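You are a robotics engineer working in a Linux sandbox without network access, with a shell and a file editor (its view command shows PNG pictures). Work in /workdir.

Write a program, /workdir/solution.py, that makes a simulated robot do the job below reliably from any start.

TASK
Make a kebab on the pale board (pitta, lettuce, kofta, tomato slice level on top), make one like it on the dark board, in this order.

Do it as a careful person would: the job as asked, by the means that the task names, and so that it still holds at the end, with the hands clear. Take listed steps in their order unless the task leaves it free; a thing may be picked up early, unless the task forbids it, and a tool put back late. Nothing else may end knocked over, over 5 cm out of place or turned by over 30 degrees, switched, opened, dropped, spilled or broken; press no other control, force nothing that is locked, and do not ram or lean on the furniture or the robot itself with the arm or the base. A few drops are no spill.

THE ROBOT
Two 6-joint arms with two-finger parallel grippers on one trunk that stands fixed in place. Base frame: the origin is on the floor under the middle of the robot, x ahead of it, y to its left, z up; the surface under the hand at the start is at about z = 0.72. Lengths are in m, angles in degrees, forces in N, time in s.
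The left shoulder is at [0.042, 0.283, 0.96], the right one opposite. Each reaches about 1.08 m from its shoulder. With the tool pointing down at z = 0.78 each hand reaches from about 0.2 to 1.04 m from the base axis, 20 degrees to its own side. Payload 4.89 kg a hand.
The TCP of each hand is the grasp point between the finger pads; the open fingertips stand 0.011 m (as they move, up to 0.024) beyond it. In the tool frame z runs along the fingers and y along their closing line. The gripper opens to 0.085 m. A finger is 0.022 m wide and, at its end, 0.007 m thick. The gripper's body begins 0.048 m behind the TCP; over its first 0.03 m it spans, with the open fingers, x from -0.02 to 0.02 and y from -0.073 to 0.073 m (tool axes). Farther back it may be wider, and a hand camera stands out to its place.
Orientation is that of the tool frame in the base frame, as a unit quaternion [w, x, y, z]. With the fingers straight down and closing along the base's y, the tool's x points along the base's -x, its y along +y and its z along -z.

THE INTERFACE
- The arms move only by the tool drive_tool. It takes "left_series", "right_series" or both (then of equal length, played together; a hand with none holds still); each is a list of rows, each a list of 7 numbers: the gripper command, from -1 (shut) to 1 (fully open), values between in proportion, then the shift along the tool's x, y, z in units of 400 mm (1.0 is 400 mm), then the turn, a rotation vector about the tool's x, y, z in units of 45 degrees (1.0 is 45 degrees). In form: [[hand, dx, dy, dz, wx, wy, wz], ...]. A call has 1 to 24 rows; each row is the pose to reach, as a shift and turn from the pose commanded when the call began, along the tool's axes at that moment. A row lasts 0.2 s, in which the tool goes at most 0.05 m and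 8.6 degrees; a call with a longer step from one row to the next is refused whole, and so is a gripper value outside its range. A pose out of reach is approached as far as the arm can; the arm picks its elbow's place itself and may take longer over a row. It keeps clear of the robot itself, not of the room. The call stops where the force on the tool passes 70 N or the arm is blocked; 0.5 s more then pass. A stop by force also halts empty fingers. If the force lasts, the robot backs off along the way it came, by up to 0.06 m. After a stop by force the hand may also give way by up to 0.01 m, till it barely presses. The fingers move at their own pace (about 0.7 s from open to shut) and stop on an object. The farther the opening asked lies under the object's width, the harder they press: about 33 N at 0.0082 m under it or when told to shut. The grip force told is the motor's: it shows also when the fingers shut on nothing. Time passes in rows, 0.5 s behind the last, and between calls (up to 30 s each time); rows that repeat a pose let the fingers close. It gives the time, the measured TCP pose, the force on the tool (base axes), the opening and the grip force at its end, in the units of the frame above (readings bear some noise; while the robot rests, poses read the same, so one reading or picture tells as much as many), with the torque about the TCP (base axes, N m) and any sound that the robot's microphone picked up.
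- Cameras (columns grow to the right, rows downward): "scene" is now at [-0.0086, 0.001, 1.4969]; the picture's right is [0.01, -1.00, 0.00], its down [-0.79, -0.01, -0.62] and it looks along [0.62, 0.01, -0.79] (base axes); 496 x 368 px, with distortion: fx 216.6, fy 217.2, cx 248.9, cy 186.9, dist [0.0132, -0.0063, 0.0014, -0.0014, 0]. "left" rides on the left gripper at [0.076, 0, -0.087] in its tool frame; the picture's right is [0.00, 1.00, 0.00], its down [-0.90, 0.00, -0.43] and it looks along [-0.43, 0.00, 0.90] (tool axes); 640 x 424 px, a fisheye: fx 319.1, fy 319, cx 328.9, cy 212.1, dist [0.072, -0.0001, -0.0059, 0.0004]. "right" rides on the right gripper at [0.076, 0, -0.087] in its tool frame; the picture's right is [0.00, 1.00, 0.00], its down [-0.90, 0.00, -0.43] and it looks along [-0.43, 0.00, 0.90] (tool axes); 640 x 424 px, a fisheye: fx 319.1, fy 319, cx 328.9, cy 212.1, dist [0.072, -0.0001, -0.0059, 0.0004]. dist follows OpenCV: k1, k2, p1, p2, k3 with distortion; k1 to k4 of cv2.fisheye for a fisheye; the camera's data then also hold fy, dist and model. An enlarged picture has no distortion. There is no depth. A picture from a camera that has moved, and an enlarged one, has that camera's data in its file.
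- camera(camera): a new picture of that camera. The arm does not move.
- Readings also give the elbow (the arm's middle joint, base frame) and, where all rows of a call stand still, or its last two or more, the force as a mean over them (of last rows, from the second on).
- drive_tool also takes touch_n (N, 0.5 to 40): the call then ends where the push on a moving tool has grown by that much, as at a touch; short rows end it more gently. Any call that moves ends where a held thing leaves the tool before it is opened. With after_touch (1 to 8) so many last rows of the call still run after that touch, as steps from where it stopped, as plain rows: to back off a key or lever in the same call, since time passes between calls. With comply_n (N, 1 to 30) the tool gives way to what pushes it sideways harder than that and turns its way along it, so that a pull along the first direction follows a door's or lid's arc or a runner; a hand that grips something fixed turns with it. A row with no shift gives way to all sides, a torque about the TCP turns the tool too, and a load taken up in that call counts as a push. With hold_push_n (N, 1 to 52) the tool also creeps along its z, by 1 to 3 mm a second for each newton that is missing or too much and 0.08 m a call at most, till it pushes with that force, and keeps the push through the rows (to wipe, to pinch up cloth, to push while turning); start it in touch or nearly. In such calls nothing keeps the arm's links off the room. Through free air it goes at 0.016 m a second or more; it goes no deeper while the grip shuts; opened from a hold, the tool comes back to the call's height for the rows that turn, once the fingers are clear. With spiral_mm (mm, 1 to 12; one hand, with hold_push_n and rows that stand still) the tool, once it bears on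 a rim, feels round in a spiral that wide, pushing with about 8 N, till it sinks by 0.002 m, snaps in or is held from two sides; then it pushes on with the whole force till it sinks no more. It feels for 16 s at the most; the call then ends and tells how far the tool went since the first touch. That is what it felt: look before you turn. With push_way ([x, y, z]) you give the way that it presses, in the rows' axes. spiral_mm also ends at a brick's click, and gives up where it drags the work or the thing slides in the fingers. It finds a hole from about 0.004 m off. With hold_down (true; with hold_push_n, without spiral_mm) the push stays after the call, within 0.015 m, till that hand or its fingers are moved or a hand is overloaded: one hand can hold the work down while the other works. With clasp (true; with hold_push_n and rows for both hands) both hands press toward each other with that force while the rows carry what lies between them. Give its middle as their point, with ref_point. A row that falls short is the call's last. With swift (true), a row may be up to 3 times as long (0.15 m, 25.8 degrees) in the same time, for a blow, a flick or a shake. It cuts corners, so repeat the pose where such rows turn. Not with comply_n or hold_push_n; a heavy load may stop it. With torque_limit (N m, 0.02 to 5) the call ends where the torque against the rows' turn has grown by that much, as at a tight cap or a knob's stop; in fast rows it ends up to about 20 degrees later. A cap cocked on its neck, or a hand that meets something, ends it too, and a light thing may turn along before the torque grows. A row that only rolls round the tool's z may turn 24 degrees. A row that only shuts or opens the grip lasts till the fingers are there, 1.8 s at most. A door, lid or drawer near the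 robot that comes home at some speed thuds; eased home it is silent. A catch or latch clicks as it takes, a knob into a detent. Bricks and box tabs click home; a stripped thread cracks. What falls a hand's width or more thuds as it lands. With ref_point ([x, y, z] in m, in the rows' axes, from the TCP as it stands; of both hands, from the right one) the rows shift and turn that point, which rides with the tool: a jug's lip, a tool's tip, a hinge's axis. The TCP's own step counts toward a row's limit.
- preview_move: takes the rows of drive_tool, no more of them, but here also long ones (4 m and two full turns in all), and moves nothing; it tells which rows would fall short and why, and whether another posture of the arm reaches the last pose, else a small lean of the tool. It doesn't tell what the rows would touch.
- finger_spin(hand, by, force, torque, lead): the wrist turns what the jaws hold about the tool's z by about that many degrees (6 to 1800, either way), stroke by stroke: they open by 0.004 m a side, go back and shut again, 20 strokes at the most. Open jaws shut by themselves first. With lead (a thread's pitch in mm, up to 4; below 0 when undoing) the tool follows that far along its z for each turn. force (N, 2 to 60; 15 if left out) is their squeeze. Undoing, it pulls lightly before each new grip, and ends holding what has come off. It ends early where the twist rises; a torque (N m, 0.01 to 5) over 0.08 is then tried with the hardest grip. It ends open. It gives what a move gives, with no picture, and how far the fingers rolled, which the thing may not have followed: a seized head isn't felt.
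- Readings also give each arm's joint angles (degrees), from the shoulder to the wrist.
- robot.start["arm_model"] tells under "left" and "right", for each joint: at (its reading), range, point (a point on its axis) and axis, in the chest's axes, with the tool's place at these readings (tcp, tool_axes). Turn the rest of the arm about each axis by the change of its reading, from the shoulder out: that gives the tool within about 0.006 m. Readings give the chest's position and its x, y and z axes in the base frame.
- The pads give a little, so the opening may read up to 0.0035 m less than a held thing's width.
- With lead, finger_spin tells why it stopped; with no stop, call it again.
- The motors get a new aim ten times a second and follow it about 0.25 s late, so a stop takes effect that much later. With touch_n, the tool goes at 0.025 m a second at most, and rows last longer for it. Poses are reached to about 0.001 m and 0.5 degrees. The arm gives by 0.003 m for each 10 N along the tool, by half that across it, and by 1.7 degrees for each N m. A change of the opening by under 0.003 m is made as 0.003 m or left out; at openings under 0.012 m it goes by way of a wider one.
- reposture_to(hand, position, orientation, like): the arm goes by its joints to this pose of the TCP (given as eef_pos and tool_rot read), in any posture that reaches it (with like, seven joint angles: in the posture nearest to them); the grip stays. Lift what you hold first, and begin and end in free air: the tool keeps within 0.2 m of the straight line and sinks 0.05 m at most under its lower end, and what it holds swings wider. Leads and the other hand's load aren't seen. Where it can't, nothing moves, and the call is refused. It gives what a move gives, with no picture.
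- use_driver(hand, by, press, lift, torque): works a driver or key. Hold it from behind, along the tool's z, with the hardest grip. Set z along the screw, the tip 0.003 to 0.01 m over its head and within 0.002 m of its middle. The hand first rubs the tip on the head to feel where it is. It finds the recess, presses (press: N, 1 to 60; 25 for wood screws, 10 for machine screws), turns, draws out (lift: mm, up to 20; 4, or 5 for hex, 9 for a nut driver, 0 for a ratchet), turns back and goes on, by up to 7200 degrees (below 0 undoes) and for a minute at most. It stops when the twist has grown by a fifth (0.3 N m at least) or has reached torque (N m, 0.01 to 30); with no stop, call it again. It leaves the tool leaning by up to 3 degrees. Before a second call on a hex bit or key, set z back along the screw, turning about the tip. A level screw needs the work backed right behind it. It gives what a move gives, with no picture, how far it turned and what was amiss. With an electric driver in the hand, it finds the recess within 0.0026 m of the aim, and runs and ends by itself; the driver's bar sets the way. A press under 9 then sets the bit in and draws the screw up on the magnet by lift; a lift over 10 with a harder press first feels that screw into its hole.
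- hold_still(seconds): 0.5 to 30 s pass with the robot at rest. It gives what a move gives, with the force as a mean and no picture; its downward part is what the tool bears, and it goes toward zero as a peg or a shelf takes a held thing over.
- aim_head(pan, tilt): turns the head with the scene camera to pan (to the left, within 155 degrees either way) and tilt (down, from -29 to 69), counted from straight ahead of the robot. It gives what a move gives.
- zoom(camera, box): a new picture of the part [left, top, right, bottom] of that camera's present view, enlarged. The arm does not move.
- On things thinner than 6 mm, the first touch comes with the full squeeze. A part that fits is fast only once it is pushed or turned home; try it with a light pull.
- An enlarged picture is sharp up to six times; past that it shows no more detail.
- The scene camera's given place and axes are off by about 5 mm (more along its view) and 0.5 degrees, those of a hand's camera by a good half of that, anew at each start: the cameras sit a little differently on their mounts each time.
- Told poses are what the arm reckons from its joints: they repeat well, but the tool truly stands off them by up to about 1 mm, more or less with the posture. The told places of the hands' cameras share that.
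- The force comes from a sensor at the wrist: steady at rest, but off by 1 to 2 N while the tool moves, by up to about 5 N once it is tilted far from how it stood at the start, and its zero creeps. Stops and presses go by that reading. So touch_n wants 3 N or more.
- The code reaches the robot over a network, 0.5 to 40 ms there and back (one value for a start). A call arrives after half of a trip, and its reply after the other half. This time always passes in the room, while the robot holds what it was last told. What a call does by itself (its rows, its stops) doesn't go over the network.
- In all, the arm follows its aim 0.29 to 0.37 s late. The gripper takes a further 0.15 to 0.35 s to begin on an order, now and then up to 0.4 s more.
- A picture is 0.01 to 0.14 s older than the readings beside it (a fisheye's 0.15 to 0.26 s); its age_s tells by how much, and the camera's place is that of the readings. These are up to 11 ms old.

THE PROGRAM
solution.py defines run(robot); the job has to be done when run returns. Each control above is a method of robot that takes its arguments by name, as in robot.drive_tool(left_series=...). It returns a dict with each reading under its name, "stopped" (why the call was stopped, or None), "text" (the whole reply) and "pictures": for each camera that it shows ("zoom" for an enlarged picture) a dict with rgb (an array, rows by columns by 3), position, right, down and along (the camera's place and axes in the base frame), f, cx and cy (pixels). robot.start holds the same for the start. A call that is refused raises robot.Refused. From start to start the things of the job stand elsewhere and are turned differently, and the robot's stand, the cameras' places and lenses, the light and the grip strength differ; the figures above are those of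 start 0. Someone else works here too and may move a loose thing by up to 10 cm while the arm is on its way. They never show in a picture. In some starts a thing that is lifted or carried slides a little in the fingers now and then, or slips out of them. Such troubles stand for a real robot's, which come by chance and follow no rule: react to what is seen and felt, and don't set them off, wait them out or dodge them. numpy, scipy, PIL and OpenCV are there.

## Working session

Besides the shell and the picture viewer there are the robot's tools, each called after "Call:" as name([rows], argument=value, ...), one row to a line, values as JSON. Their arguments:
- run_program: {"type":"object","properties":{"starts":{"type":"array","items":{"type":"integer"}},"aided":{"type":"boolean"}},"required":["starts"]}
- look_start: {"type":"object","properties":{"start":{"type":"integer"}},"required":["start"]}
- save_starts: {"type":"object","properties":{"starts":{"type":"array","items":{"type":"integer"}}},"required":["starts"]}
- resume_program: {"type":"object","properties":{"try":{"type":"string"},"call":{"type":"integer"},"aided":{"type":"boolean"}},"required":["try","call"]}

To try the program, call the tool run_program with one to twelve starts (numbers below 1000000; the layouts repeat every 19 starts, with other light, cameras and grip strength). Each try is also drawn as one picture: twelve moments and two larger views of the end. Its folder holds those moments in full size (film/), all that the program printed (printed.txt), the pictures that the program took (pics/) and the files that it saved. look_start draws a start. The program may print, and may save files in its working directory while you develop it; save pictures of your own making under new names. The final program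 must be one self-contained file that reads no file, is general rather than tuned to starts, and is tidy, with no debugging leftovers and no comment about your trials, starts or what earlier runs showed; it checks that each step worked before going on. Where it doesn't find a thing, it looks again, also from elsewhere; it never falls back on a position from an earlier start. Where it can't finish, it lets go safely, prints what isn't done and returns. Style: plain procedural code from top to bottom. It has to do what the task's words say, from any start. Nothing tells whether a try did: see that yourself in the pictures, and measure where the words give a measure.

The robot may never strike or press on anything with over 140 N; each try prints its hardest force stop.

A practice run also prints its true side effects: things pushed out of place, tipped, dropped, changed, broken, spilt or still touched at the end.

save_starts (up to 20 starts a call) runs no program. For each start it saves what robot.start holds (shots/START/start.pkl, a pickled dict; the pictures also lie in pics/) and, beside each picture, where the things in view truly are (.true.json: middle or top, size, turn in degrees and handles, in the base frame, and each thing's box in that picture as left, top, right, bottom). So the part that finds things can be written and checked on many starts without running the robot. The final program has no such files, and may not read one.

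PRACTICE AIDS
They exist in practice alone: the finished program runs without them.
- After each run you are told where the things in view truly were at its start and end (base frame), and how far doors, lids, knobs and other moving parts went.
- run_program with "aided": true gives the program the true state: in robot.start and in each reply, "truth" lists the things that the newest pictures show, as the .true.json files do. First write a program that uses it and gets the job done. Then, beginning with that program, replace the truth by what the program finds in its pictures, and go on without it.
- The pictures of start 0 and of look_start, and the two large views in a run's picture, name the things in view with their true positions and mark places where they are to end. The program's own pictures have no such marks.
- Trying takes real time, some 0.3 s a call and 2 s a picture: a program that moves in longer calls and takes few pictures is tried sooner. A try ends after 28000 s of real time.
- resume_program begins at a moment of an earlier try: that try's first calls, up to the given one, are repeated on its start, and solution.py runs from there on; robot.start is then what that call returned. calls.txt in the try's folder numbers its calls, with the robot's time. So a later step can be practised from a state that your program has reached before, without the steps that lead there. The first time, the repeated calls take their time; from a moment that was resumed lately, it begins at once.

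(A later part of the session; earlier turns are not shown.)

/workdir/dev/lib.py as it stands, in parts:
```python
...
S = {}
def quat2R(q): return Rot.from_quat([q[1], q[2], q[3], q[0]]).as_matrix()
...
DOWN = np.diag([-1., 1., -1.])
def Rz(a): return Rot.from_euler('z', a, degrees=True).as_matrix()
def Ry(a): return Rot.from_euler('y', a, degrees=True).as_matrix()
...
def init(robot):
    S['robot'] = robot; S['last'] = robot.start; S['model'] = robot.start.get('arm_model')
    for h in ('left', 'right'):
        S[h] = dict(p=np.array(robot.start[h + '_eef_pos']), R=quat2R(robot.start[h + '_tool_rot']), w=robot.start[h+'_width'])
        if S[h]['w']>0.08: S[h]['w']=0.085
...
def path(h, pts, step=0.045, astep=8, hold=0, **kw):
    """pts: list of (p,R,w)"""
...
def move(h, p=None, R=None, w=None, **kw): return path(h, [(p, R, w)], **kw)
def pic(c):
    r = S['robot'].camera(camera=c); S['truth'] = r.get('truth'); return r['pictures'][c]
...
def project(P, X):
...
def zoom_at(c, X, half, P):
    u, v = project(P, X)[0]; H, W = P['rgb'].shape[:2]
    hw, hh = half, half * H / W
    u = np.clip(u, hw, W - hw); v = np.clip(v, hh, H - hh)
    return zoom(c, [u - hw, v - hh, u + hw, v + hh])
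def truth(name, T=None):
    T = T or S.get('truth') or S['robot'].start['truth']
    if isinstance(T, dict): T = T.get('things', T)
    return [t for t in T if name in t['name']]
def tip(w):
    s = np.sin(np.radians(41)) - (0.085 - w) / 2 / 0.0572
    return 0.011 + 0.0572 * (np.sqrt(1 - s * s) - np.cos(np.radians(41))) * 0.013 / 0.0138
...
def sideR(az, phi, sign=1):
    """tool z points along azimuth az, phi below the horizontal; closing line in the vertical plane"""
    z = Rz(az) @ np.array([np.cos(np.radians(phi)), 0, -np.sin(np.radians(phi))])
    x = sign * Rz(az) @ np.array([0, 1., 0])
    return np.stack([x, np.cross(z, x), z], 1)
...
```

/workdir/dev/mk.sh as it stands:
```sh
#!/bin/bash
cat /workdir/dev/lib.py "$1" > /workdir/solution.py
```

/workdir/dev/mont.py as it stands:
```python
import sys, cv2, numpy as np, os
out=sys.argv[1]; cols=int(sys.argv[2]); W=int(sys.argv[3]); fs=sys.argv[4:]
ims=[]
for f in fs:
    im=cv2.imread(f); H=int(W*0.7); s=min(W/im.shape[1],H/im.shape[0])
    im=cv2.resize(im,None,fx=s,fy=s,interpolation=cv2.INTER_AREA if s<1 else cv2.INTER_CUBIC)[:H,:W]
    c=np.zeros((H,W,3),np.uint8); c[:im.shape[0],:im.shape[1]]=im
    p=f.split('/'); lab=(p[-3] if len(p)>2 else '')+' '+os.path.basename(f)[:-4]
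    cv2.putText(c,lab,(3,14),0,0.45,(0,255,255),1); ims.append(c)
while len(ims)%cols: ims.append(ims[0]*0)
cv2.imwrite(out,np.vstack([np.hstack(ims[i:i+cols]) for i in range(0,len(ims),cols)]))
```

View /tmp/a.png

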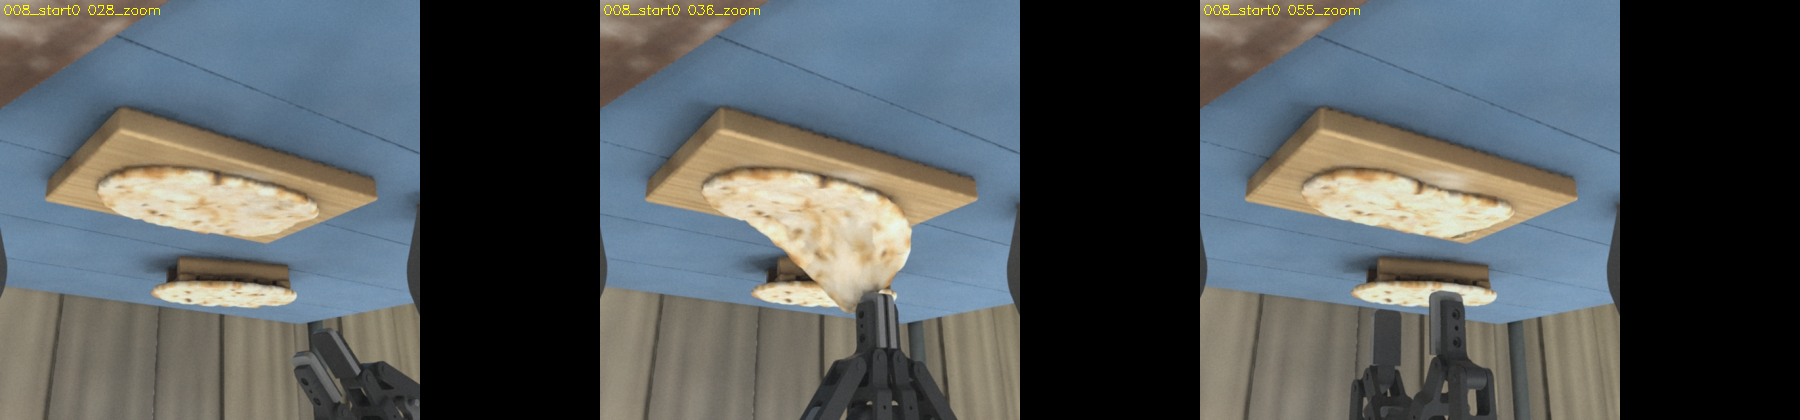

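View /workdir/runs/008_start0/film.png

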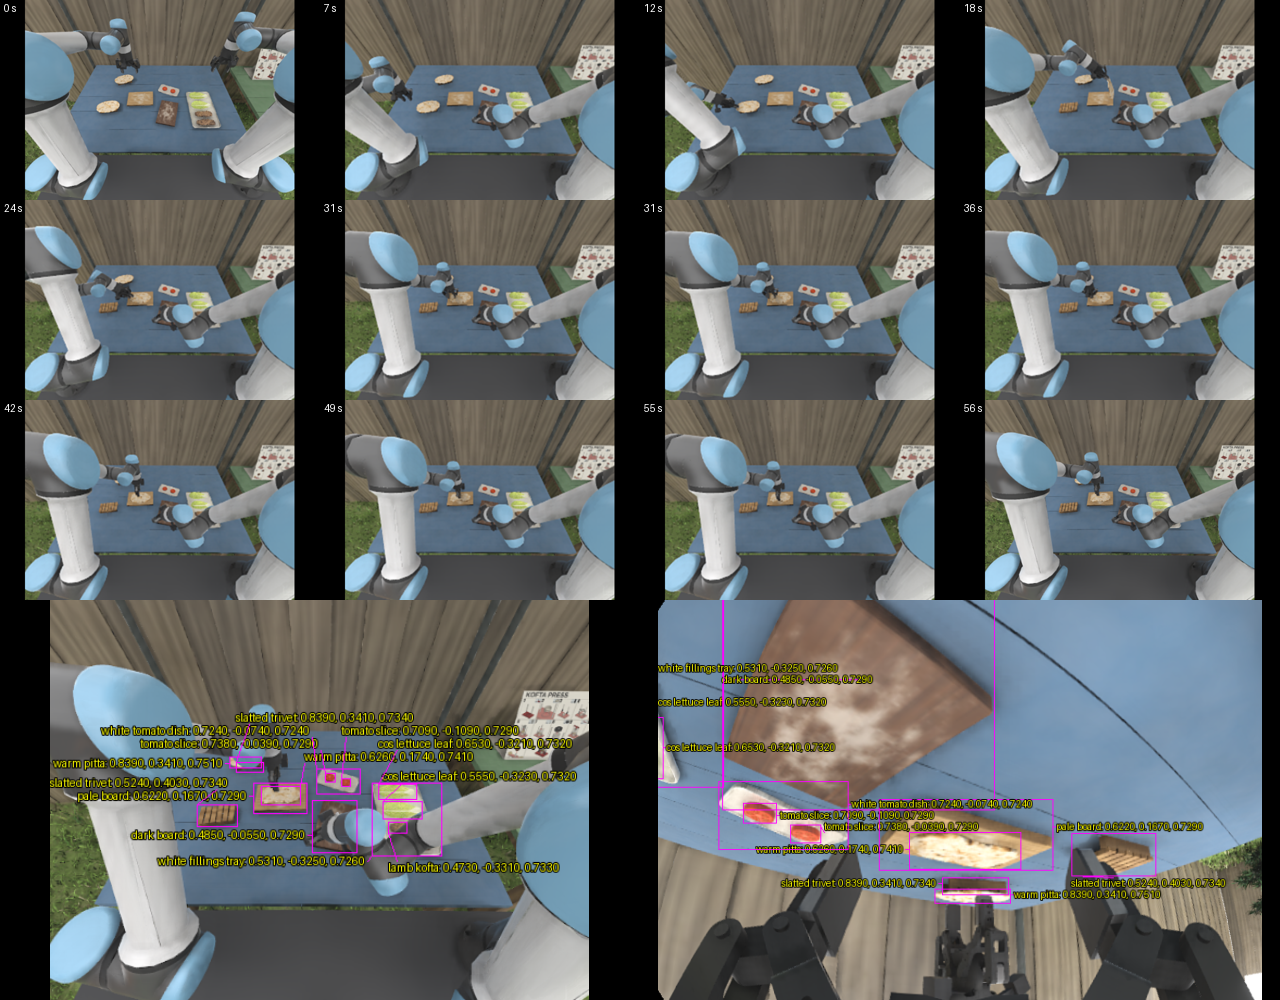

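```bash
cd /workdir; sed -n 24,32p runs/008_start0/calls.txt; cat > dev/e7.py <<'E'

def st(tag,h='left'):
    r=S['last']; print(tag,'z',r[h+'_eef_pos'][2],'Fz',r[h+'_force'][2],'w',r[h+'_width'],'gf',r[h+'_grip_force'],(r['stopped'] or '')[:70])
def pit():
    t=[a for a in truth('pitta') if a['centre'][0]<0.75][0]; print('    ',t['centre'],t['top_z']); return t
def tcp(low,R,w,az):
    up=R[:,1]*np.sign(R[:,1]@(Rz(az)@[1,0,0])); return low+up*w/2-R[:,2]*tip(w)
def run(robot):
    init(robot); h='left'; P=pic('right'); Z=np.array([0,0,1.])
    b=np.array([0.622,0.167,0.738]); az=-87; u=Rz(az)@[1,0,0]
    def look(tag,X): st(tag); zoom_at('right',X,80,P); return pit()
    t=look('start',b)
    for phi,w,adv,ask in [(50,0.03,0.016,0.007),(70,0.034,0.012,0.007),(80,0.04,0.012,0.004),(90,0.04,0.02,0.002)]:
        print('=====',phi,w,adv,ask)
        c=np.array(t['centre']); c[2]=0.738; R=sideR(az,phi,-1)
        low=c-u*0.087+Z*(0.007*np.cos(np.radians(phi)))
        move(h,tcp(low+Z*0.03,R,w,az),R,w); move(h,tcp(low+Z*0.01,R,w,az)); move(h,tcp(low-Z*0.004,R,w,az),touch_n=3,step=0.003); st('touch')
        low=low+Z*0.0005
        if phi==50:
            low=low+u*adv; move(h,tcp(low,R,w,az),step=0.004); adv=0
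        ws=np.linspace(w,0.013,6)
        path(h,[(tcp(low+u*adv*i/5,R,ws[i],az),R,ws[i]) for i in range(6)],hold=1); st('half')
        low=low+u*adv
        move(h,tcp(low,R,ask,az),w=ask,hold=3); look('shut',b)
        R2=sideR(az,70,-1); far=low+u*0.15
        path(h,[(tcp(far-u*0.148*np.cos(a)+Z*0.148*np.sin(a),R2,0.002,az),R2,None) for a in np.radians([15,30,45,60,75,90])]+[(tcp(far+Z*0.19,R2,0.002,az),R2,None)],step=0.04)
        t=look('hang',b+Z*0.12); pic(h)
        if t['centre'][2]>0.8:
            far=b+u*0.08; L=0.152
            path(h,[(tcp(far-u*L*np.cos(a)+Z*(0.006+L*np.sin(a)),R2,0.002,az),R2,None) for a in np.radians([90,75,60,45,30,15,0])],step=0.02); look('0',b)
            low=far-u*L+Z*0.006
            move(h,tcp(low,R2,0.02,az),w=0.02,hold=3)
            path(h,[(tcp(low-u*0.015+Z*0.012,R2,0.02,az),None,None),(tcp(low-u*0.025+Z*0.06,R2,0.02,az),None,None)],step=0.015); t=look('clear',b)
E
dev/mk.sh dev/e7.py
```

```text
24 26.5 s zoom
25 28.1 s drive_tool
26 30.6 s drive_tool
27 30.6 s zoom
28 32.8 s drive_tool
29 32.9 s zoom
30 34.3 s drive_tool
31 34.3 s zoom
32 35.7 s drive_tool
```

Call:
resume_program(try="runs/008_start0", call=23, aided=true)

```text
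start 0: the program ran to its end; ended at 79 s after 44 calls; force stops 0; side effects: none; picture: runs/009_start0/film.png
truly, at the start (base frame, m): warm pitta middle [0.524, 0.403, 0.751]; warm pitta middle [0.839, 0.341, 0.751]; cos lettuce leaf middle [0.555, -0.323, 0.732], turned -89.0 degrees; cos lettuce leaf middle [0.653, -0.321, 0.732], turned -89.0 degrees; lamb kofta middle [0.401, -0.33, 0.734]; lamb kofta middle [0.473, -0.331, 0.733]; tomato slice middle [0.738, -0.039, 0.729]; tomato slice middle [0.709, -0.109, 0.729]; pale board middle [0.622, 0.167, 0.729], turned -87.0 degrees; dark board middle [0.485, -0.055, 0.729], turned 168.0 degrees; white fillings tray middle [0.531, -0.325, 0.726], turned -89.0 degrees; slatted trivet middle [0.524, 0.403, 0.734], turned -83.0 degrees; slatted trivet middle [0.839, 0.341, 0.734], turned -71.0 degrees; white tomato dish middle [0.724, -0.074, 0.724], turned -112.0 degrees
truly, at the end (base frame, m): warm pitta middle [0.614, 0.203, 0.774]; warm pitta middle [0.839, 0.341, 0.751]; cos lettuce leaf middle [0.555, -0.323, 0.732], turned -89.0 degrees; cos lettuce leaf middle [0.653, -0.321, 0.732], turned -89.0 degrees; lamb kofta middle [0.401, -0.33, 0.734]; lamb kofta middle [0.473, -0.331, 0.733]; tomato slice middle [0.738, -0.039, 0.729]; tomato slice middle [0.709, -0.109, 0.729]; pale board middle [0.622, 0.167, 0.729], turned -87.0 degrees; dark board middle [0.485, -0.055, 0.729], turned 168.0 degrees; slatted trivet middle [0.524, 0.403, 0.734], turned -83.0 degrees; slatted trivet middle [0.839, 0.341, 0.734], turned -71.0 degrees; white tomato dish middle [0.724, -0.074, 0.724], turned -112.0 degrees; white fillings tray middle [0.531, -0.325, 0.726], turned -89.0 degrees
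start z 0.8488 Fz 0.4 w 0.0201 gf 0.1 
     [0.622, 0.17, 0.741] 0.746
===== 50 0.03 0.016 0.007
touch z 0.7688 Fz 1.7 w 0.0297 gf 0.0 stopped in row 5 (left hand): the force on the tool changed by as much
half z 0.7657 Fz -0.1 w 0.0129 gf 0.1 
shut z 0.7638 Fz 0.8 w 0.0076 gf 0.0 
     [0.622, 0.169, 0.741] 0.745
hang z 0.9561 Fz 0.0 w 0.0076 gf 0.1 
     [0.622, 0.17, 0.741] 0.746
===== 70 0.034 0.012 0.007
touch z 0.7673 Fz 0.5 w 0.0337 gf 0.2 stopped in row 5 (left hand): the force on the tool changed by as much
half z 0.7659 Fz 0.9 w 0.0135 gf 0.1 
shut z 0.765 Fz 0.3 w 0.0073 gf 0.2 
     [0.622, 0.17, 0.741] 0.746
hang z 0.9538 Fz 0.0 w 0.0069 gf 0.1 
     [0.622, 0.17, 0.741] 0.746
===== 80 0.04 0.012 0.004
touch z 0.7642 Fz 0.8 w 0.0399 gf 0.0 stopped in row 5 (left hand): the force on the tool changed by as much
half z 0.7644 Fz 0.4 w 0.0129 gf 0.2 
shut z 0.7639 Fz 1.6 w 0.002 gf 2.3 
     [0.622, 0.171, 0.741] 0.746
hang z 0.886 Fz 0.1 w 0.0036 gf 0.0 stopped in row 5 (left hand): the held thing left the tool; the comman
     [0.619, 0.171, 0.741] 0.745
===== 90 0.04 0.02 0.002
touch z 0.7627 Fz 2.0 w 0.0409 gf 0.0 stopped in row 5 (left hand): the force on the tool changed by as much
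half z 0.7636 Fz 5.0 w 0.0129 gf 1.4 
shut z 0.7647 Fz 6.4 w 0.0003 gf 26.4 
     [0.618, 0.178, 0.741] 0.747
hang z 0.951 Fz -0.5 w 0.0003 gf 26.1 
     [0.618, 0.062, 0.873] 0.944
0 z 0.7675 Fz 2.2 w 0.0003 gf 26.3 
     [0.614, 0.183, 0.744] 0.762
clear z 0.8295 Fz -0.7 w 0.0221 gf 0.1 
     [0.614, 0.203, 0.774] 0.824
```

```bash
cd /workdir; d=$(ls -d runs/* | tail -1); echo $d; head -12 $d/printed.txt | cut -c1-210; python3 dev/mont.py /tmp/a.png 5 384 $(ls $d/pics/*.png | tail -20)
```

```text
runs/009_start0
start z 0.8488 Fz 0.4 w 0.0201 gf 0.1 
     [0.622, 0.17, 0.741] 0.746
===== 50 0.03 0.016 0.007
touch z 0.7688 Fz 1.7 w 0.0297 gf 0.0 stopped in row 5 (left hand): the force on the tool changed by as much
half z 0.7657 Fz -0.1 w 0.0129 gf 0.1 
shut z 0.7638 Fz 0.8 w 0.0076 gf 0.0 
     [0.622, 0.169, 0.741] 0.745
hang z 0.9561 Fz 0.0 w 0.0076 gf 0.1 
     [0.622, 0.17, 0.741] 0.746
===== 70 0.034 0.012 0.007
touch z 0.7673 Fz 0.5 w 0.0337 gf 0.2 stopped in row 5 (left hand): the force on the tool changed by as much
half z 0.7659 Fz 0.9 w 0.0135 gf 0.1 
```

View /tmp/a.png

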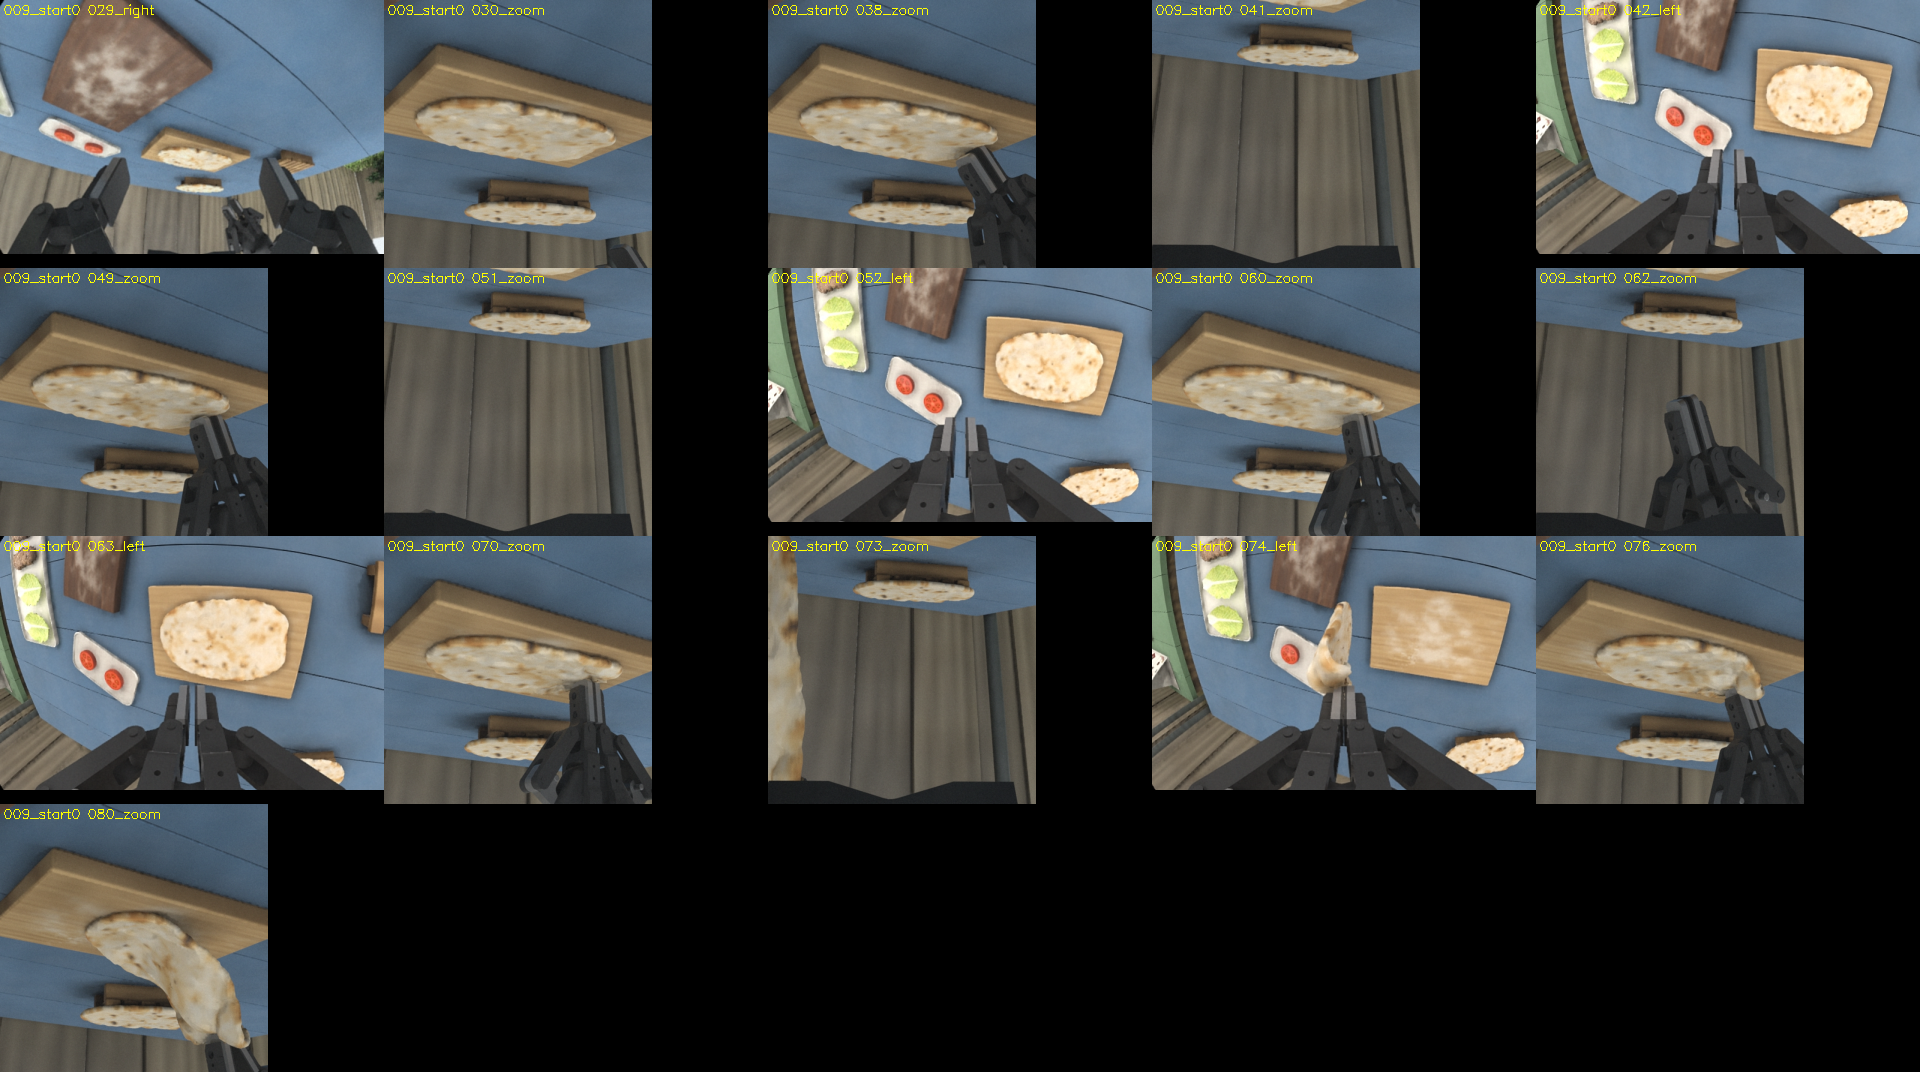

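Call:
save_starts(starts=[19,20,21,22,23,24,25,26,27,28,29,30,31,32,33,34,35,36,37,41])

```text
shots/19: start.pkl, pics/000_scene.true.json, pics/000_right.true.json, pics/000_left.true.json
shots/20: start.pkl, pics/000_scene.true.json, pics/000_right.true.json, pics/000_left.true.json
shots/21: start.pkl, pics/000_scene.true.json, pics/000_right.true.json, pics/000_left.true.json
shots/22: start.pkl, pics/000_scene.true.json, pics/000_right.true.json, pics/000_left.true.json
shots/23: start.pkl, pics/000_scene.true.json, pics/000_right.true.json, pics/000_left.true.json
shots/24: start.pkl, pics/000_scene.true.json, pics/000_right.true.json, pics/000_left.true.json
shots/25: start.pkl, pics/000_scene.true.json, pics/000_right.true.json, pics/000_left.true.json
shots/26: start.pkl, pics/000_scene.true.json, pics/000_right.true.json, pics/000_left.true.json
shots/27: start.pkl, pics/000_scene.true.json, pics/000_right.true.json, pics/000_left.true.json
shots/28: start.pkl, pics/000_scene.true.json, pics/000_right.true.json, pics/000_left.true.json
shots/29: start.pkl, pics/000_scene.true.json, pics/000_right.true.json, pics/000_left.true.json
shots/30: start.pkl, pics/000_scene.true.json, pics/000_right.true.json, pics/000_left.true.json
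shots/31: start.pkl, pics/000_scene.true.json, pics/000_right.true.json, pics/000_left.true.json
shots/32: start.pkl, pics/000_scene.true.json, pics/000_right.true.json, pics/000_left.true.json
shots/33: start.pkl, pics/000_scene.true.json, pics/000_right.true.json, pics/000_left.true.json
shots/34: start.pkl, pics/000_scene.true.json, pics/000_right.true.json, pics/000_left.true.json
shots/35: start.pkl, pics/000_scene.true.json, pics/000_right.true.json, pics/000_left.true.json
shots/36: start.pkl, pics/000_scene.true.json, pics/000_right.true.json, pics/000_left.true.json
shots/37: start.pkl, pics/000_scene.true.json, pics/000_right.true.json, pics/000_left.true.json
shots/41: start.pkl, pics/000_scene.true.json, pics/000_right.true.json, pics/000_left.true.json
```

```bash
cd /workdir; python3 -c "
import json
for i in (3,22,41):
    for t in json.load(open(f'shots/{i}/pics/000_scene.true.json'))['things'][:2]: print(i,t)
import glob
for i in range(19,38):
    print(i,[t['centre'] for t in json.load(open(f'shots/{i}/pics/000_scene.true.json'))['things'][:2]], end='; ')
"
cat > dev/e8.py <<'E'

def run(robot):
    init(robot); h='left'; c=np.array([0.55,0.214,0.745])
    zoom_at('scene',c,42,robot.start['pictures']['scene'])
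    move(h,c+[0,0,0.13],DOWN); pic(h)
    move(h,c+[0.0,0.12,0.15],Rz(-90)@DOWN)
    move(h,c+[0.0,0.14,0.05],Rz(-90)@Ry(-45)@DOWN); P=pic(h); zoom_at(h,c,130,P)
    move(h,c+[0.0,0.0,0.2],DOWN)
    move(h,c+[0.0,-0.14,0.15],Rz(90)@DOWN)
    move(h,c+[0.0,-0.15,0.06],Rz(90)@Ry(-45)@DOWN); P=pic(h); zoom_at(h,c,130,P)
E
dev/mk.sh dev/e8.py
```

```text
3 {'name': 'warm pitta', 'centre': [0.55, 0.214, 0.745], 'corners': [[0.528, 0.289, 0.748], [0.508, 0.144, 0.735], [0.573, 0.139, 0.744], [0.588, 0.29, 0.751]], 'top_z': 0.758, 'box': [122, 195, 174, 224]}
3 {'name': 'warm pitta', 'centre': [0.746, 0.192, 0.751], 'corners': [[0.748, 0.271, 0.751], [0.679, 0.152, 0.751], [0.726, 0.111, 0.752], [0.811, 0.244, 0.75]], 'top_z': 0.755, 'box': [133, 155, 176, 178]}
22 {'name': 'warm pitta', 'centre': [0.55, 0.214, 0.745], 'corners': [[0.528, 0.289, 0.748], [0.508, 0.144, 0.735], [0.573, 0.139, 0.744], [0.588, 0.29, 0.751]], 'top_z': 0.758, 'box': [116, 195, 169, 225]}
22 {'name': 'warm pitta', 'centre': [0.746, 0.192, 0.751], 'corners': [[0.748, 0.271, 0.751], [0.679, 0.152, 0.751], [0.726, 0.111, 0.752], [0.811, 0.244, 0.75]], 'top_z': 0.755, 'box': [127, 154, 171, 178]}
41 {'name': 'warm pitta', 'centre': [0.55, 0.214, 0.745], 'corners': [[0.528, 0.289, 0.748], [0.508, 0.144, 0.735], [0.573, 0.139, 0.744], [0.588, 0.29, 0.751]], 'top_z': 0.758, 'box': [116, 193, 168, 222]}
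41 {'name': 'warm pitta', 'centre': [0.746, 0.192, 0.751], 'corners': [[0.748, 0.271, 0.751], [0.679, 0.152, 0.751], [0.726, 0.111, 0.752], [0.811, 0.244, 0.75]], 'top_z': 0.755, 'box': [127, 152, 169, 176]}
19 [[0.524, 0.403, 0.751], [0.839, 0.341, 0.751]]; 20 [[0.484, 0.404, 0.751], [0.777, 0.371, 0.751]]; 21 [[0.536, 0.471, 0.751], [0.807, 0.341, 0.751]]; 22 [[0.55, 0.214, 0.745], [0.746, 0.192, 0.751]]; 23 [[0.583, 0.417, 0.751], [0.894, 0.389, 0.751]]; 24 [[0.676, 0.364, 0.751], [0.861, 0.327, 0.751]]; 25 [[0.507, 0.411, 0.751], [0.786, 0.324, 0.751]]; 26 [[0.573, 0.475, 0.751], [0.762, 0.42, 0.751]]; 27 [[0.474, 0.328, 0.751], [0.748, 0.235, 0.751]]; 28 [[0.446, 0.241, 0.751], [0.7, 0.195, 0.751]]; 29 [[0.615, 0.415, 0.751], [0.794, 0.447, 0.751]]; 30 [[0.551, 0.322, 0.751], [0.789, 0.342, 0.751]]; 31 [[0.572, 0.267, 0.751], [0.826, 0.259, 0.751]]; 32 [[0.46, 0.426, 0.751], [0.752, 0.332, 0.751]]; 33 [[0.64, 0.43, 0.751], [0.827, 0.376, 0.751]]; 34 [[0.62, 0.332, 0.751], [0.793, 0.301, 0.751]]; 35 [[0.59, 0.415, 0.751], [0.798, 0.289, 0.751]]; 36 [[0.568, 0.327, 0.751], [0.81, 0.268, 0.751]]; 37 [[0.475, 0.263, 0.751], [0.791, 0.201, 0.751]]; 
```

Call:
run_program(starts=[22], aided=true)

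```text
start 22: the program ran to its end; ended at 15 s after 12 calls; force stops 0; side effects: none; picture: runs/011_start22/film.png
truly, at the start (base frame, m): warm pitta middle [0.55, 0.214, 0.745]; warm pitta middle [0.746, 0.192, 0.751]; cos lettuce leaf middle [0.63, -0.489, 0.732], turned -78.0 degrees; cos lettuce leaf middle [0.727, -0.468, 0.732], turned -78.0 degrees; lamb kofta middle [0.481, -0.524, 0.734]; lamb kofta middle [0.551, -0.511, 0.733]; tomato slice middle [0.771, -0.183, 0.729]; tomato slice middle [0.746, -0.255, 0.729]; pale board middle [0.498, 0.034, 0.729], turned -98.0 degrees; dark board middle [0.536, -0.249, 0.729], turned 5.0 degrees; slatted trivet middle [0.746, 0.193, 0.734], turned -120.0 degrees; slatted trivet middle [0.585, 0.25, 0.734], turned -90.0 degrees; white fillings tray middle [0.608, -0.495, 0.726], turned -78.0 degrees; white tomato dish middle [0.759, -0.219, 0.724], turned -109.0 degrees
truly, at the end (base frame, m): warm pitta middle [0.55, 0.214, 0.745]; warm pitta middle [0.746, 0.192, 0.751]; cos lettuce leaf middle [0.63, -0.489, 0.732], turned -78.0 degrees; cos lettuce leaf middle [0.727, -0.468, 0.732], turned -78.0 degrees; lamb kofta middle [0.481, -0.524, 0.734]; lamb kofta middle [0.551, -0.511, 0.733]; tomato slice middle [0.771, -0.183, 0.729]; tomato slice middle [0.746, -0.255, 0.729]; pale board middle [0.498, 0.034, 0.729], turned -98.0 degrees; dark board middle [0.536, -0.249, 0.729], turned 5.0 degrees; slatted trivet middle [0.585, 0.25, 0.734], turned -90.0 degrees; slatted trivet middle [0.746, 0.193, 0.734], turned -120.0 degrees; white fillings tray middle [0.608, -0.495, 0.726], turned -78.0 degrees; white tomato dish middle [0.759, -0.219, 0.724], turned -109.0 degrees
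```

```bash
cd /workdir; d=$(ls -d runs/* | tail -1); python3 dev/mont.py /tmp/a.png 3 560 $(ls $d/pics/*.png | grep -v 000_)
```

```text
(no output)
```

View /tmp/a.png

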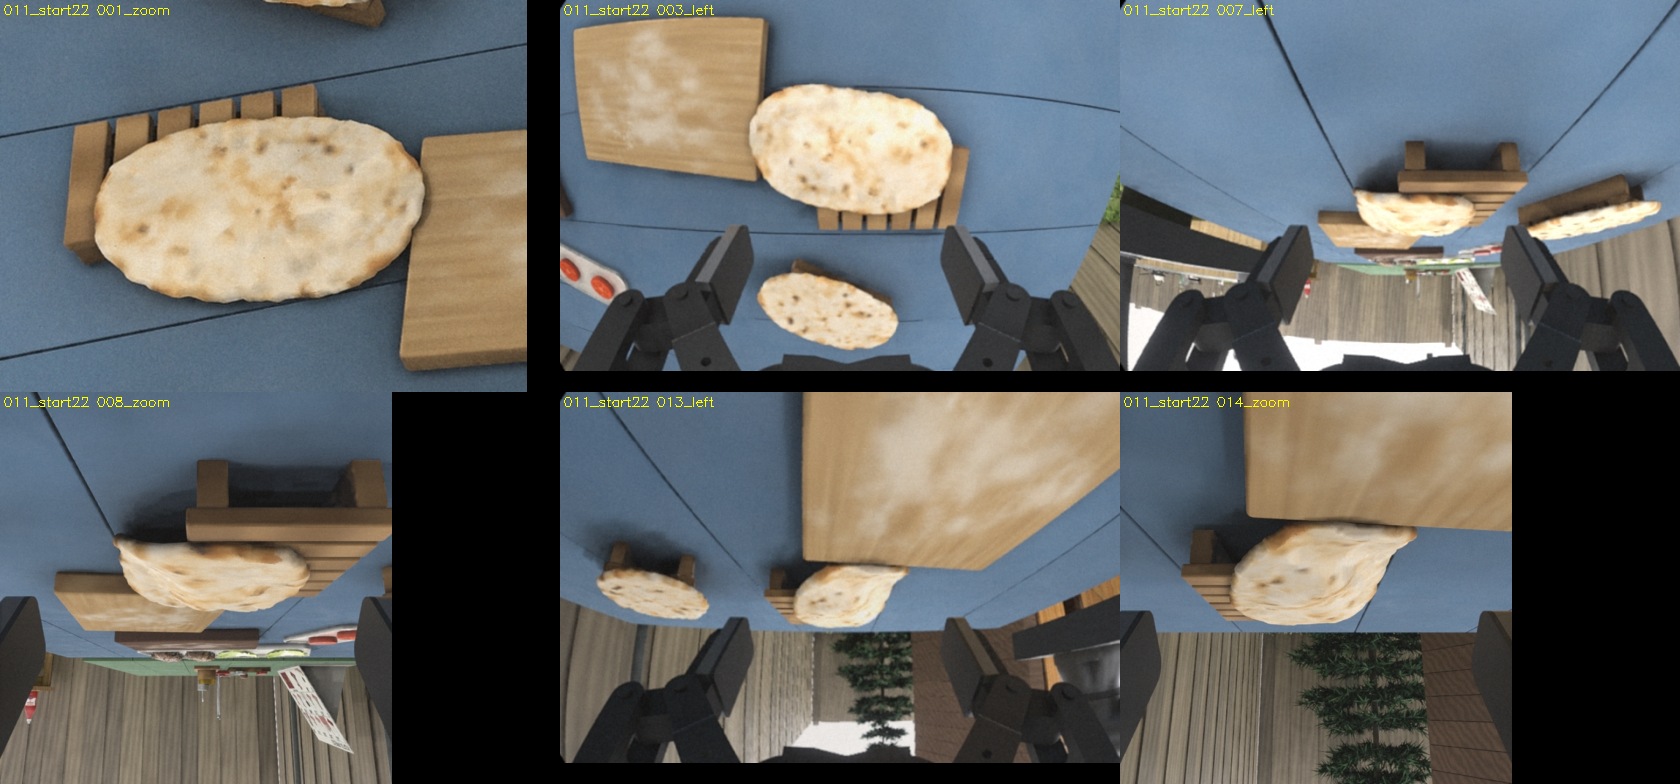

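```bash
cd /workdir; python3 -c "import matplotlib" ; cat > dev/colours.py <<'E'
exec(open('/workdir/dev/lib.py').read())
import glob, collections
D=collections.defaultdict(list)
rng=np.random.default_rng(0)
for d in sorted(glob.glob('/workdir/shots/*')):
    s=pickle.load(open(d+'/start.pkl','rb'))
    T=json.load(open(d+'/pics/000_scene.true.json'))['things']
    for cam,P in s['pictures'].items():
        im=cv2.GaussianBlur(P['rgb'],(0,0),0.8).astype(float); H,W=im.shape[:2]
        def samp(X):
            uv=project(P,X); ok=(uv[:,0]>2)&(uv[:,0]<W-3)&(uv[:,1]>2)&(uv[:,1]<(H-3 if cam=='scene' else 255))&((X-P['position'])@P['along']>0.05)
            uv=uv[ok].round().astype(int); return im[uv[:,1],uv[:,0]]
        tb=samp(np.c_[rng.uniform(.35,1,3000),rng.uniform(-.5,.5,3000),np.full(3000,.72)])
        tb=tb[(tb[:,2]>1.12*tb[:,0])&(tb[:,2]>1.03*tb[:,1])]; ref=np.median(tb,0)
        D['ref_'+cam].append(ref)
        D['table'].append(tb[:200]/ref)
        for t in T:
            c=np.array(t['centre']); n=t['name']
            if 'trivet' in n: continue
            l=rng.uniform(-1,1,(200,2))
            if 'board' in n: l*=[.09,.055]; z=.738; yaw=t['yaw']
            elif 'tray' in n: l=l*[.003,.14]+[.088,0]; z=.725; yaw=t['yaw']
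            elif 'dish' in n: l=l*[.07,.004]+[0,.036]; z=.725; yaw=t['yaw']
            elif 'leaf' in n: l=l*[.025,.008]+[-.015,.02]; z=.732; yaw=t['yaw']
            elif 'pitta' in n: l*=.03; z=.755; yaw=0
            elif 'kofta' in n: l*=[.01,.035]; z=.74; yaw=0
            else: l*=.008; z=.733; yaw=0
            X=np.c_[l@Rz(yaw)[:2,:2].T+c[:2],np.full(200,z)]
            v=samp(X)
            if len(v)>100: D[n].append(v/ref)
for k,v in D.items():
    if k.startswith('ref'):
        v=np.array(v); print(k,v.min(0),v.max(0),'r/g',np.percentile(v[:,0]/v[:,1],[0,50,100]).round(2),'b/g',np.percentile(v[:,2]/v[:,1],[0,50,100]).round(2)); continue
    f=lambda a:np.c_[np.log(a[:,0]/a[:,1]),np.log(a[:,2]/a[:,1]),np.log(a[:,1])]
    m=np.array([np.median(f(a),0) for a in v]); al=f(np.vstack(v))
    print(f'{k:22s}',len(v),' '.join(nm+str(np.percentile(m[:,i],[3,50,97]).round(2)) for i,nm in enumerate(('rg','bg','L'))),'| px',' '.join(str(np.percentile(al[:,i],[5,95]).round(2)) for i in range(3)))
E
python3 dev/colours.py
```

```text
ref_scene [60. 78. 94.] [108. 135. 164.] r/g [0.71 0.8  0.96] b/g [1.09 1.2  1.27]
table                  117 rg[-0.01  0.    0.01] bg[-0.01 -0.    0.01] L[-0.01  0.    0.01] | px [-0.02  0.05] [-0.04  0.01] [-0.28  0.1 ]
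warm pitta             122 rg[0.21 0.31 0.33] bg[-0.37 -0.35 -0.27] L[0.5  0.58 0.63] | px [0.21 0.36] [-0.44 -0.25] [0.46 0.65]
cos lettuce leaf       157 rg[0.14 0.16 0.23] bg[-0.78 -0.73 -0.53] L[0.47 0.6  0.66] | px [0.13 0.22] [-0.79 -0.55] [0.5  0.66]
lamb kofta             156 rg[0.41 0.43 0.45] bg[-0.46 -0.41 -0.37] L[-0.01  0.1   0.19] | px [0.4  0.45] [-0.46 -0.36] [-0.09  0.22]
tomato slice           133 rg[0.65 0.99 1.07] bg[-0.63 -0.54 -0.28] L[-0.36 -0.25  0.16] | px [0.65 1.09] [-0.69 -0.29] [-0.38  0.14]
pale board             91 rg[0.36 0.37 0.38] bg[-0.45 -0.43 -0.41] L[0.29 0.33 0.38] | px [0.31 0.41] [-0.51 -0.33] [0.23 0.47]
dark board             111 rg[0.38 0.4  0.42] bg[-0.33 -0.32 -0.31] L[-0.16 -0.08  0.01] | px [0.31 0.46] [-0.36 -0.27] [-0.34  0.3 ]
white fillings tray    73 rg[0.2  0.23 0.25] bg[-0.26 -0.24 -0.2 ] L[0.33 0.49 0.56] | px [0.2  0.25] [-0.27 -0.2 ] [0.28 0.59]
white tomato dish      46 rg[0.21 0.25 0.5 ] bg[-0.29 -0.23 -0.18] L[0.17 0.46 0.56] | px [0.21 0.65] [-0.34 -0.18] [0.05 0.57]
ref_right [ 84. 102. 114.] [129. 158. 190.] r/g [0.73 0.81 0.91] b/g [1.04 1.19 1.27]
ref_left [ 89. 107. 126.] [128.  161.  193.5] r/g [0.78 0.8  0.88] b/g [1.14 1.19 1.24]Traceback (most recent call last):
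  File "<string>", line 1, in <module>
    import matplotlib
ModuleNotFoundError: No module named 'matplotlib'
```

```bash
cd /workdir; cat > dev/fing.py <<'E'
exec(open('/workdir/dev/lib.py').read())
ims=[]
for i in (0,1,7,12,14,20):
    s=pickle.load(open(f'/workdir/shots/{i}/start.pkl','rb'))
    for h in ('left','right'):
        P=s['pictures'][h]; p=np.array(s[h+'_eef_pos']); R=quat2R(s[h+'_tool_rot'])
        print(i,h,P['cx'],P['cy'],P['fy'],P['dist'],(R.T@(P['position']-p)).round(4),(R.T@P['along']).round(3))
        im=cv2.resize(P['rgb'][240:370,140:510,::-1],None,fx=1.7,fy=1.7,interpolation=cv2.INTER_CUBIC)
        for sg in (-1,1):
            for x in (-.011,.011):
                for y in (.0425,.0495):
                    for z in (.011,-.0265):
                        u,v=project(P,p+R@[x,sg*y,z])[0]
                        cv2.circle(im,(int((u-140+.5)*1.7),int((v-240+.5)*1.7)),1,(0,0,255),-1)
        ims.append(im)
cv2.imwrite('/tmp/a.png',np.vstack([np.hstack(ims[i:i+3]) for i in range(0,12,3)]))
E
python3 dev/fing.py
```

```text
0 left 328.9 212.1 319.0 [ 0.072  -0.0001 -0.0059  0.0004] [ 0.0761  0.0002 -0.0864] [-0.43  -0.001  0.903]
0 right 328.9 212.1 319.0 [ 0.072  -0.0001 -0.0059  0.0004] [ 0.0764  0.0005 -0.086 ] [-0.43  -0.001  0.903]
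1 left 328.9 212.1 319.0 [ 0.072  -0.0001 -0.0059  0.0004] [ 0.0761  0.     -0.0864] [-0.432  0.001  0.902]
1 right 328.9 212.1 319.0 [ 0.072  -0.0001 -0.0059  0.0004] [ 0.076  -0.0005 -0.086 ] [-0.431  0.001  0.902]
7 left 328.9 212.1 319.0 [ 0.072  -0.0001 -0.0059  0.0004] [ 0.0765 -0.0001 -0.0865] [-0.431  0.     0.902]
7 right 328.9 212.1 319.0 [ 0.072  -0.0001 -0.0059  0.0004] [ 0.0759 -0.0007 -0.086 ] [-0.431 -0.     0.902]
12 left 328.9 212.1 319.0 [ 0.072  -0.0001 -0.0059  0.0004] [ 0.0764 -0.0003 -0.0867] [-0.43  -0.     0.903]
12 right 328.9 212.1 319.0 [ 0.072  -0.0001 -0.0059  0.0004] [ 0.0757 -0.0005 -0.0861] [-0.431  0.     0.902]
14 left 328.9 212.1 319.0 [ 0.072  -0.0001 -0.0059  0.0004] [ 0.0763 -0.0003 -0.0867] [-0.43  -0.002  0.903]
14 right 328.9 212.1 319.0 [ 0.072  -0.0001 -0.0059  0.0004] [ 0.0758  0.0004 -0.0859] [-0.43  -0.001  0.903]
20 left 328.9 212.1 319.0 [ 0.072  -0.0001 -0.0059  0.0004] [ 0.077  -0.0001 -0.0864] [-0.433 -0.002  0.902]
20 right 328.9 212.1 319.0 [ 0.072  -0.0001 -0.0059  0.0004] [ 0.0763 -0.0008 -0.086 ] [-0.433 -0.001  0.902]
```

View /tmp/a.png

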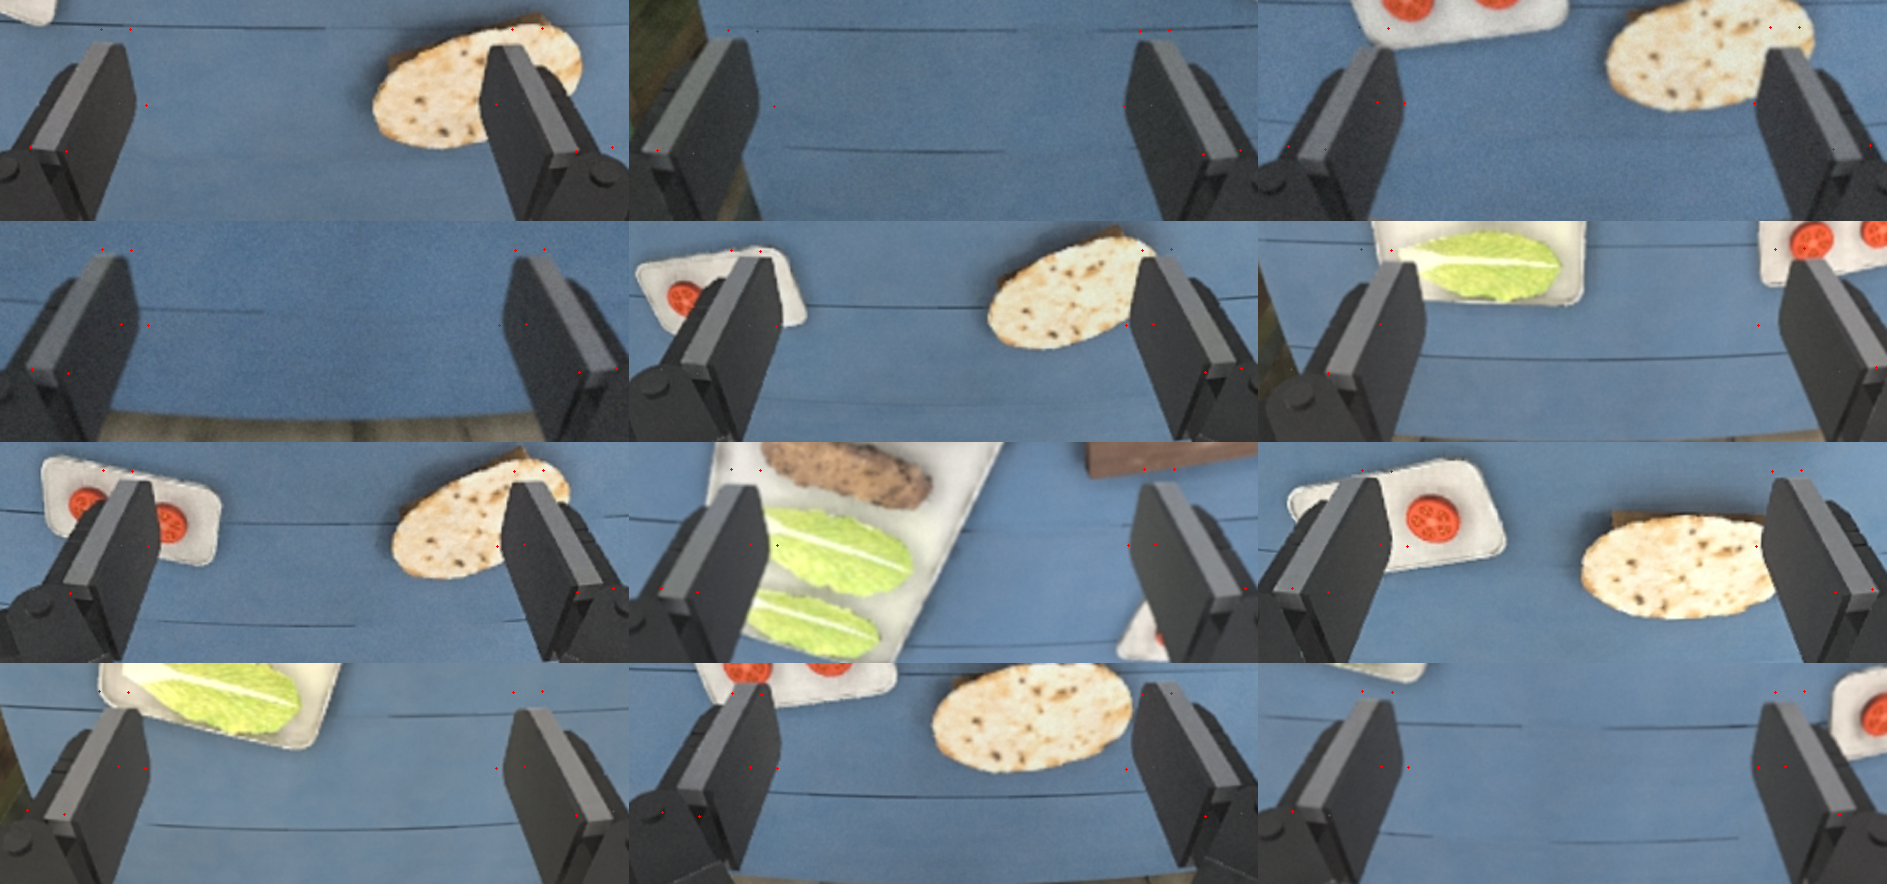

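```bash
cd /workdir; cat > dev/outl.py <<'E'
exec(open('/workdir/dev/lib.py').read())
def load(f):
    P=json.load(open(f[:-4]+'.json')); P={k:(np.array(v) if isinstance(v,list) else v) for k,v in P.items()}; P['rgb']=cv2.imread(f)[:,:,::-1].copy(); return P
def ortho(P,c,yaw,z,hl=.1,hw=.06,px=.0004):
    a,b=np.meshgrid(np.arange(-hl,hl,px),np.arange(-hw,hw,px))
    X=np.c_[np.c_[a.ravel(),b.ravel()]@Rz(yaw)[:2,:2].T+c,np.full(a.size,z)]
    uv=project(P,X).astype(np.float32).reshape(*a.shape,2)
    im=cv2.remap(P['rgb'][:,:,::-1].copy(),uv[...,0],uv[...,1],cv2.INTER_LINEAR)
    g=im.copy()
    for k in range(0,im.shape[1],25): cv2.line(g,(k,0),(k,999),(0,0,0) if k!=250 else (0,0,255),1)
    for k in range(0,im.shape[0],25): cv2.line(g,(0,k),(999,k),(0,0,0) if k!=150 else (0,0,255),1)
    return cv2.addWeighted(im,.7,g,.3,0)
d='/workdir/runs/'
ims=[ortho(load(d+'002_start0/pics/006_right.png'),[.555,-.323],91,.733),ortho(load(d+'007_start0/pics/006_right.png'),[.653,-.321],91,.733),
ortho(load(d+'002_start0/pics/004_left.png'),[.524,.403],97,.751),
ortho(load(d+'002_start0/pics/008_right.png'),[.401,-.33],91,.734),ortho(load(d+'002_start0/pics/008_right.png'),[.473,-.331],91,.734),ortho(load(d+'002_start0/pics/011_right.png'),[.709,-.109],68,.731)]
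cv2.imwrite('/tmp/a.png',np.vstack([np.hstack(ims[:3]),np.hstack(ims[3:])]))
E
python3 dev/outl.py
```

```text
(no output)
```

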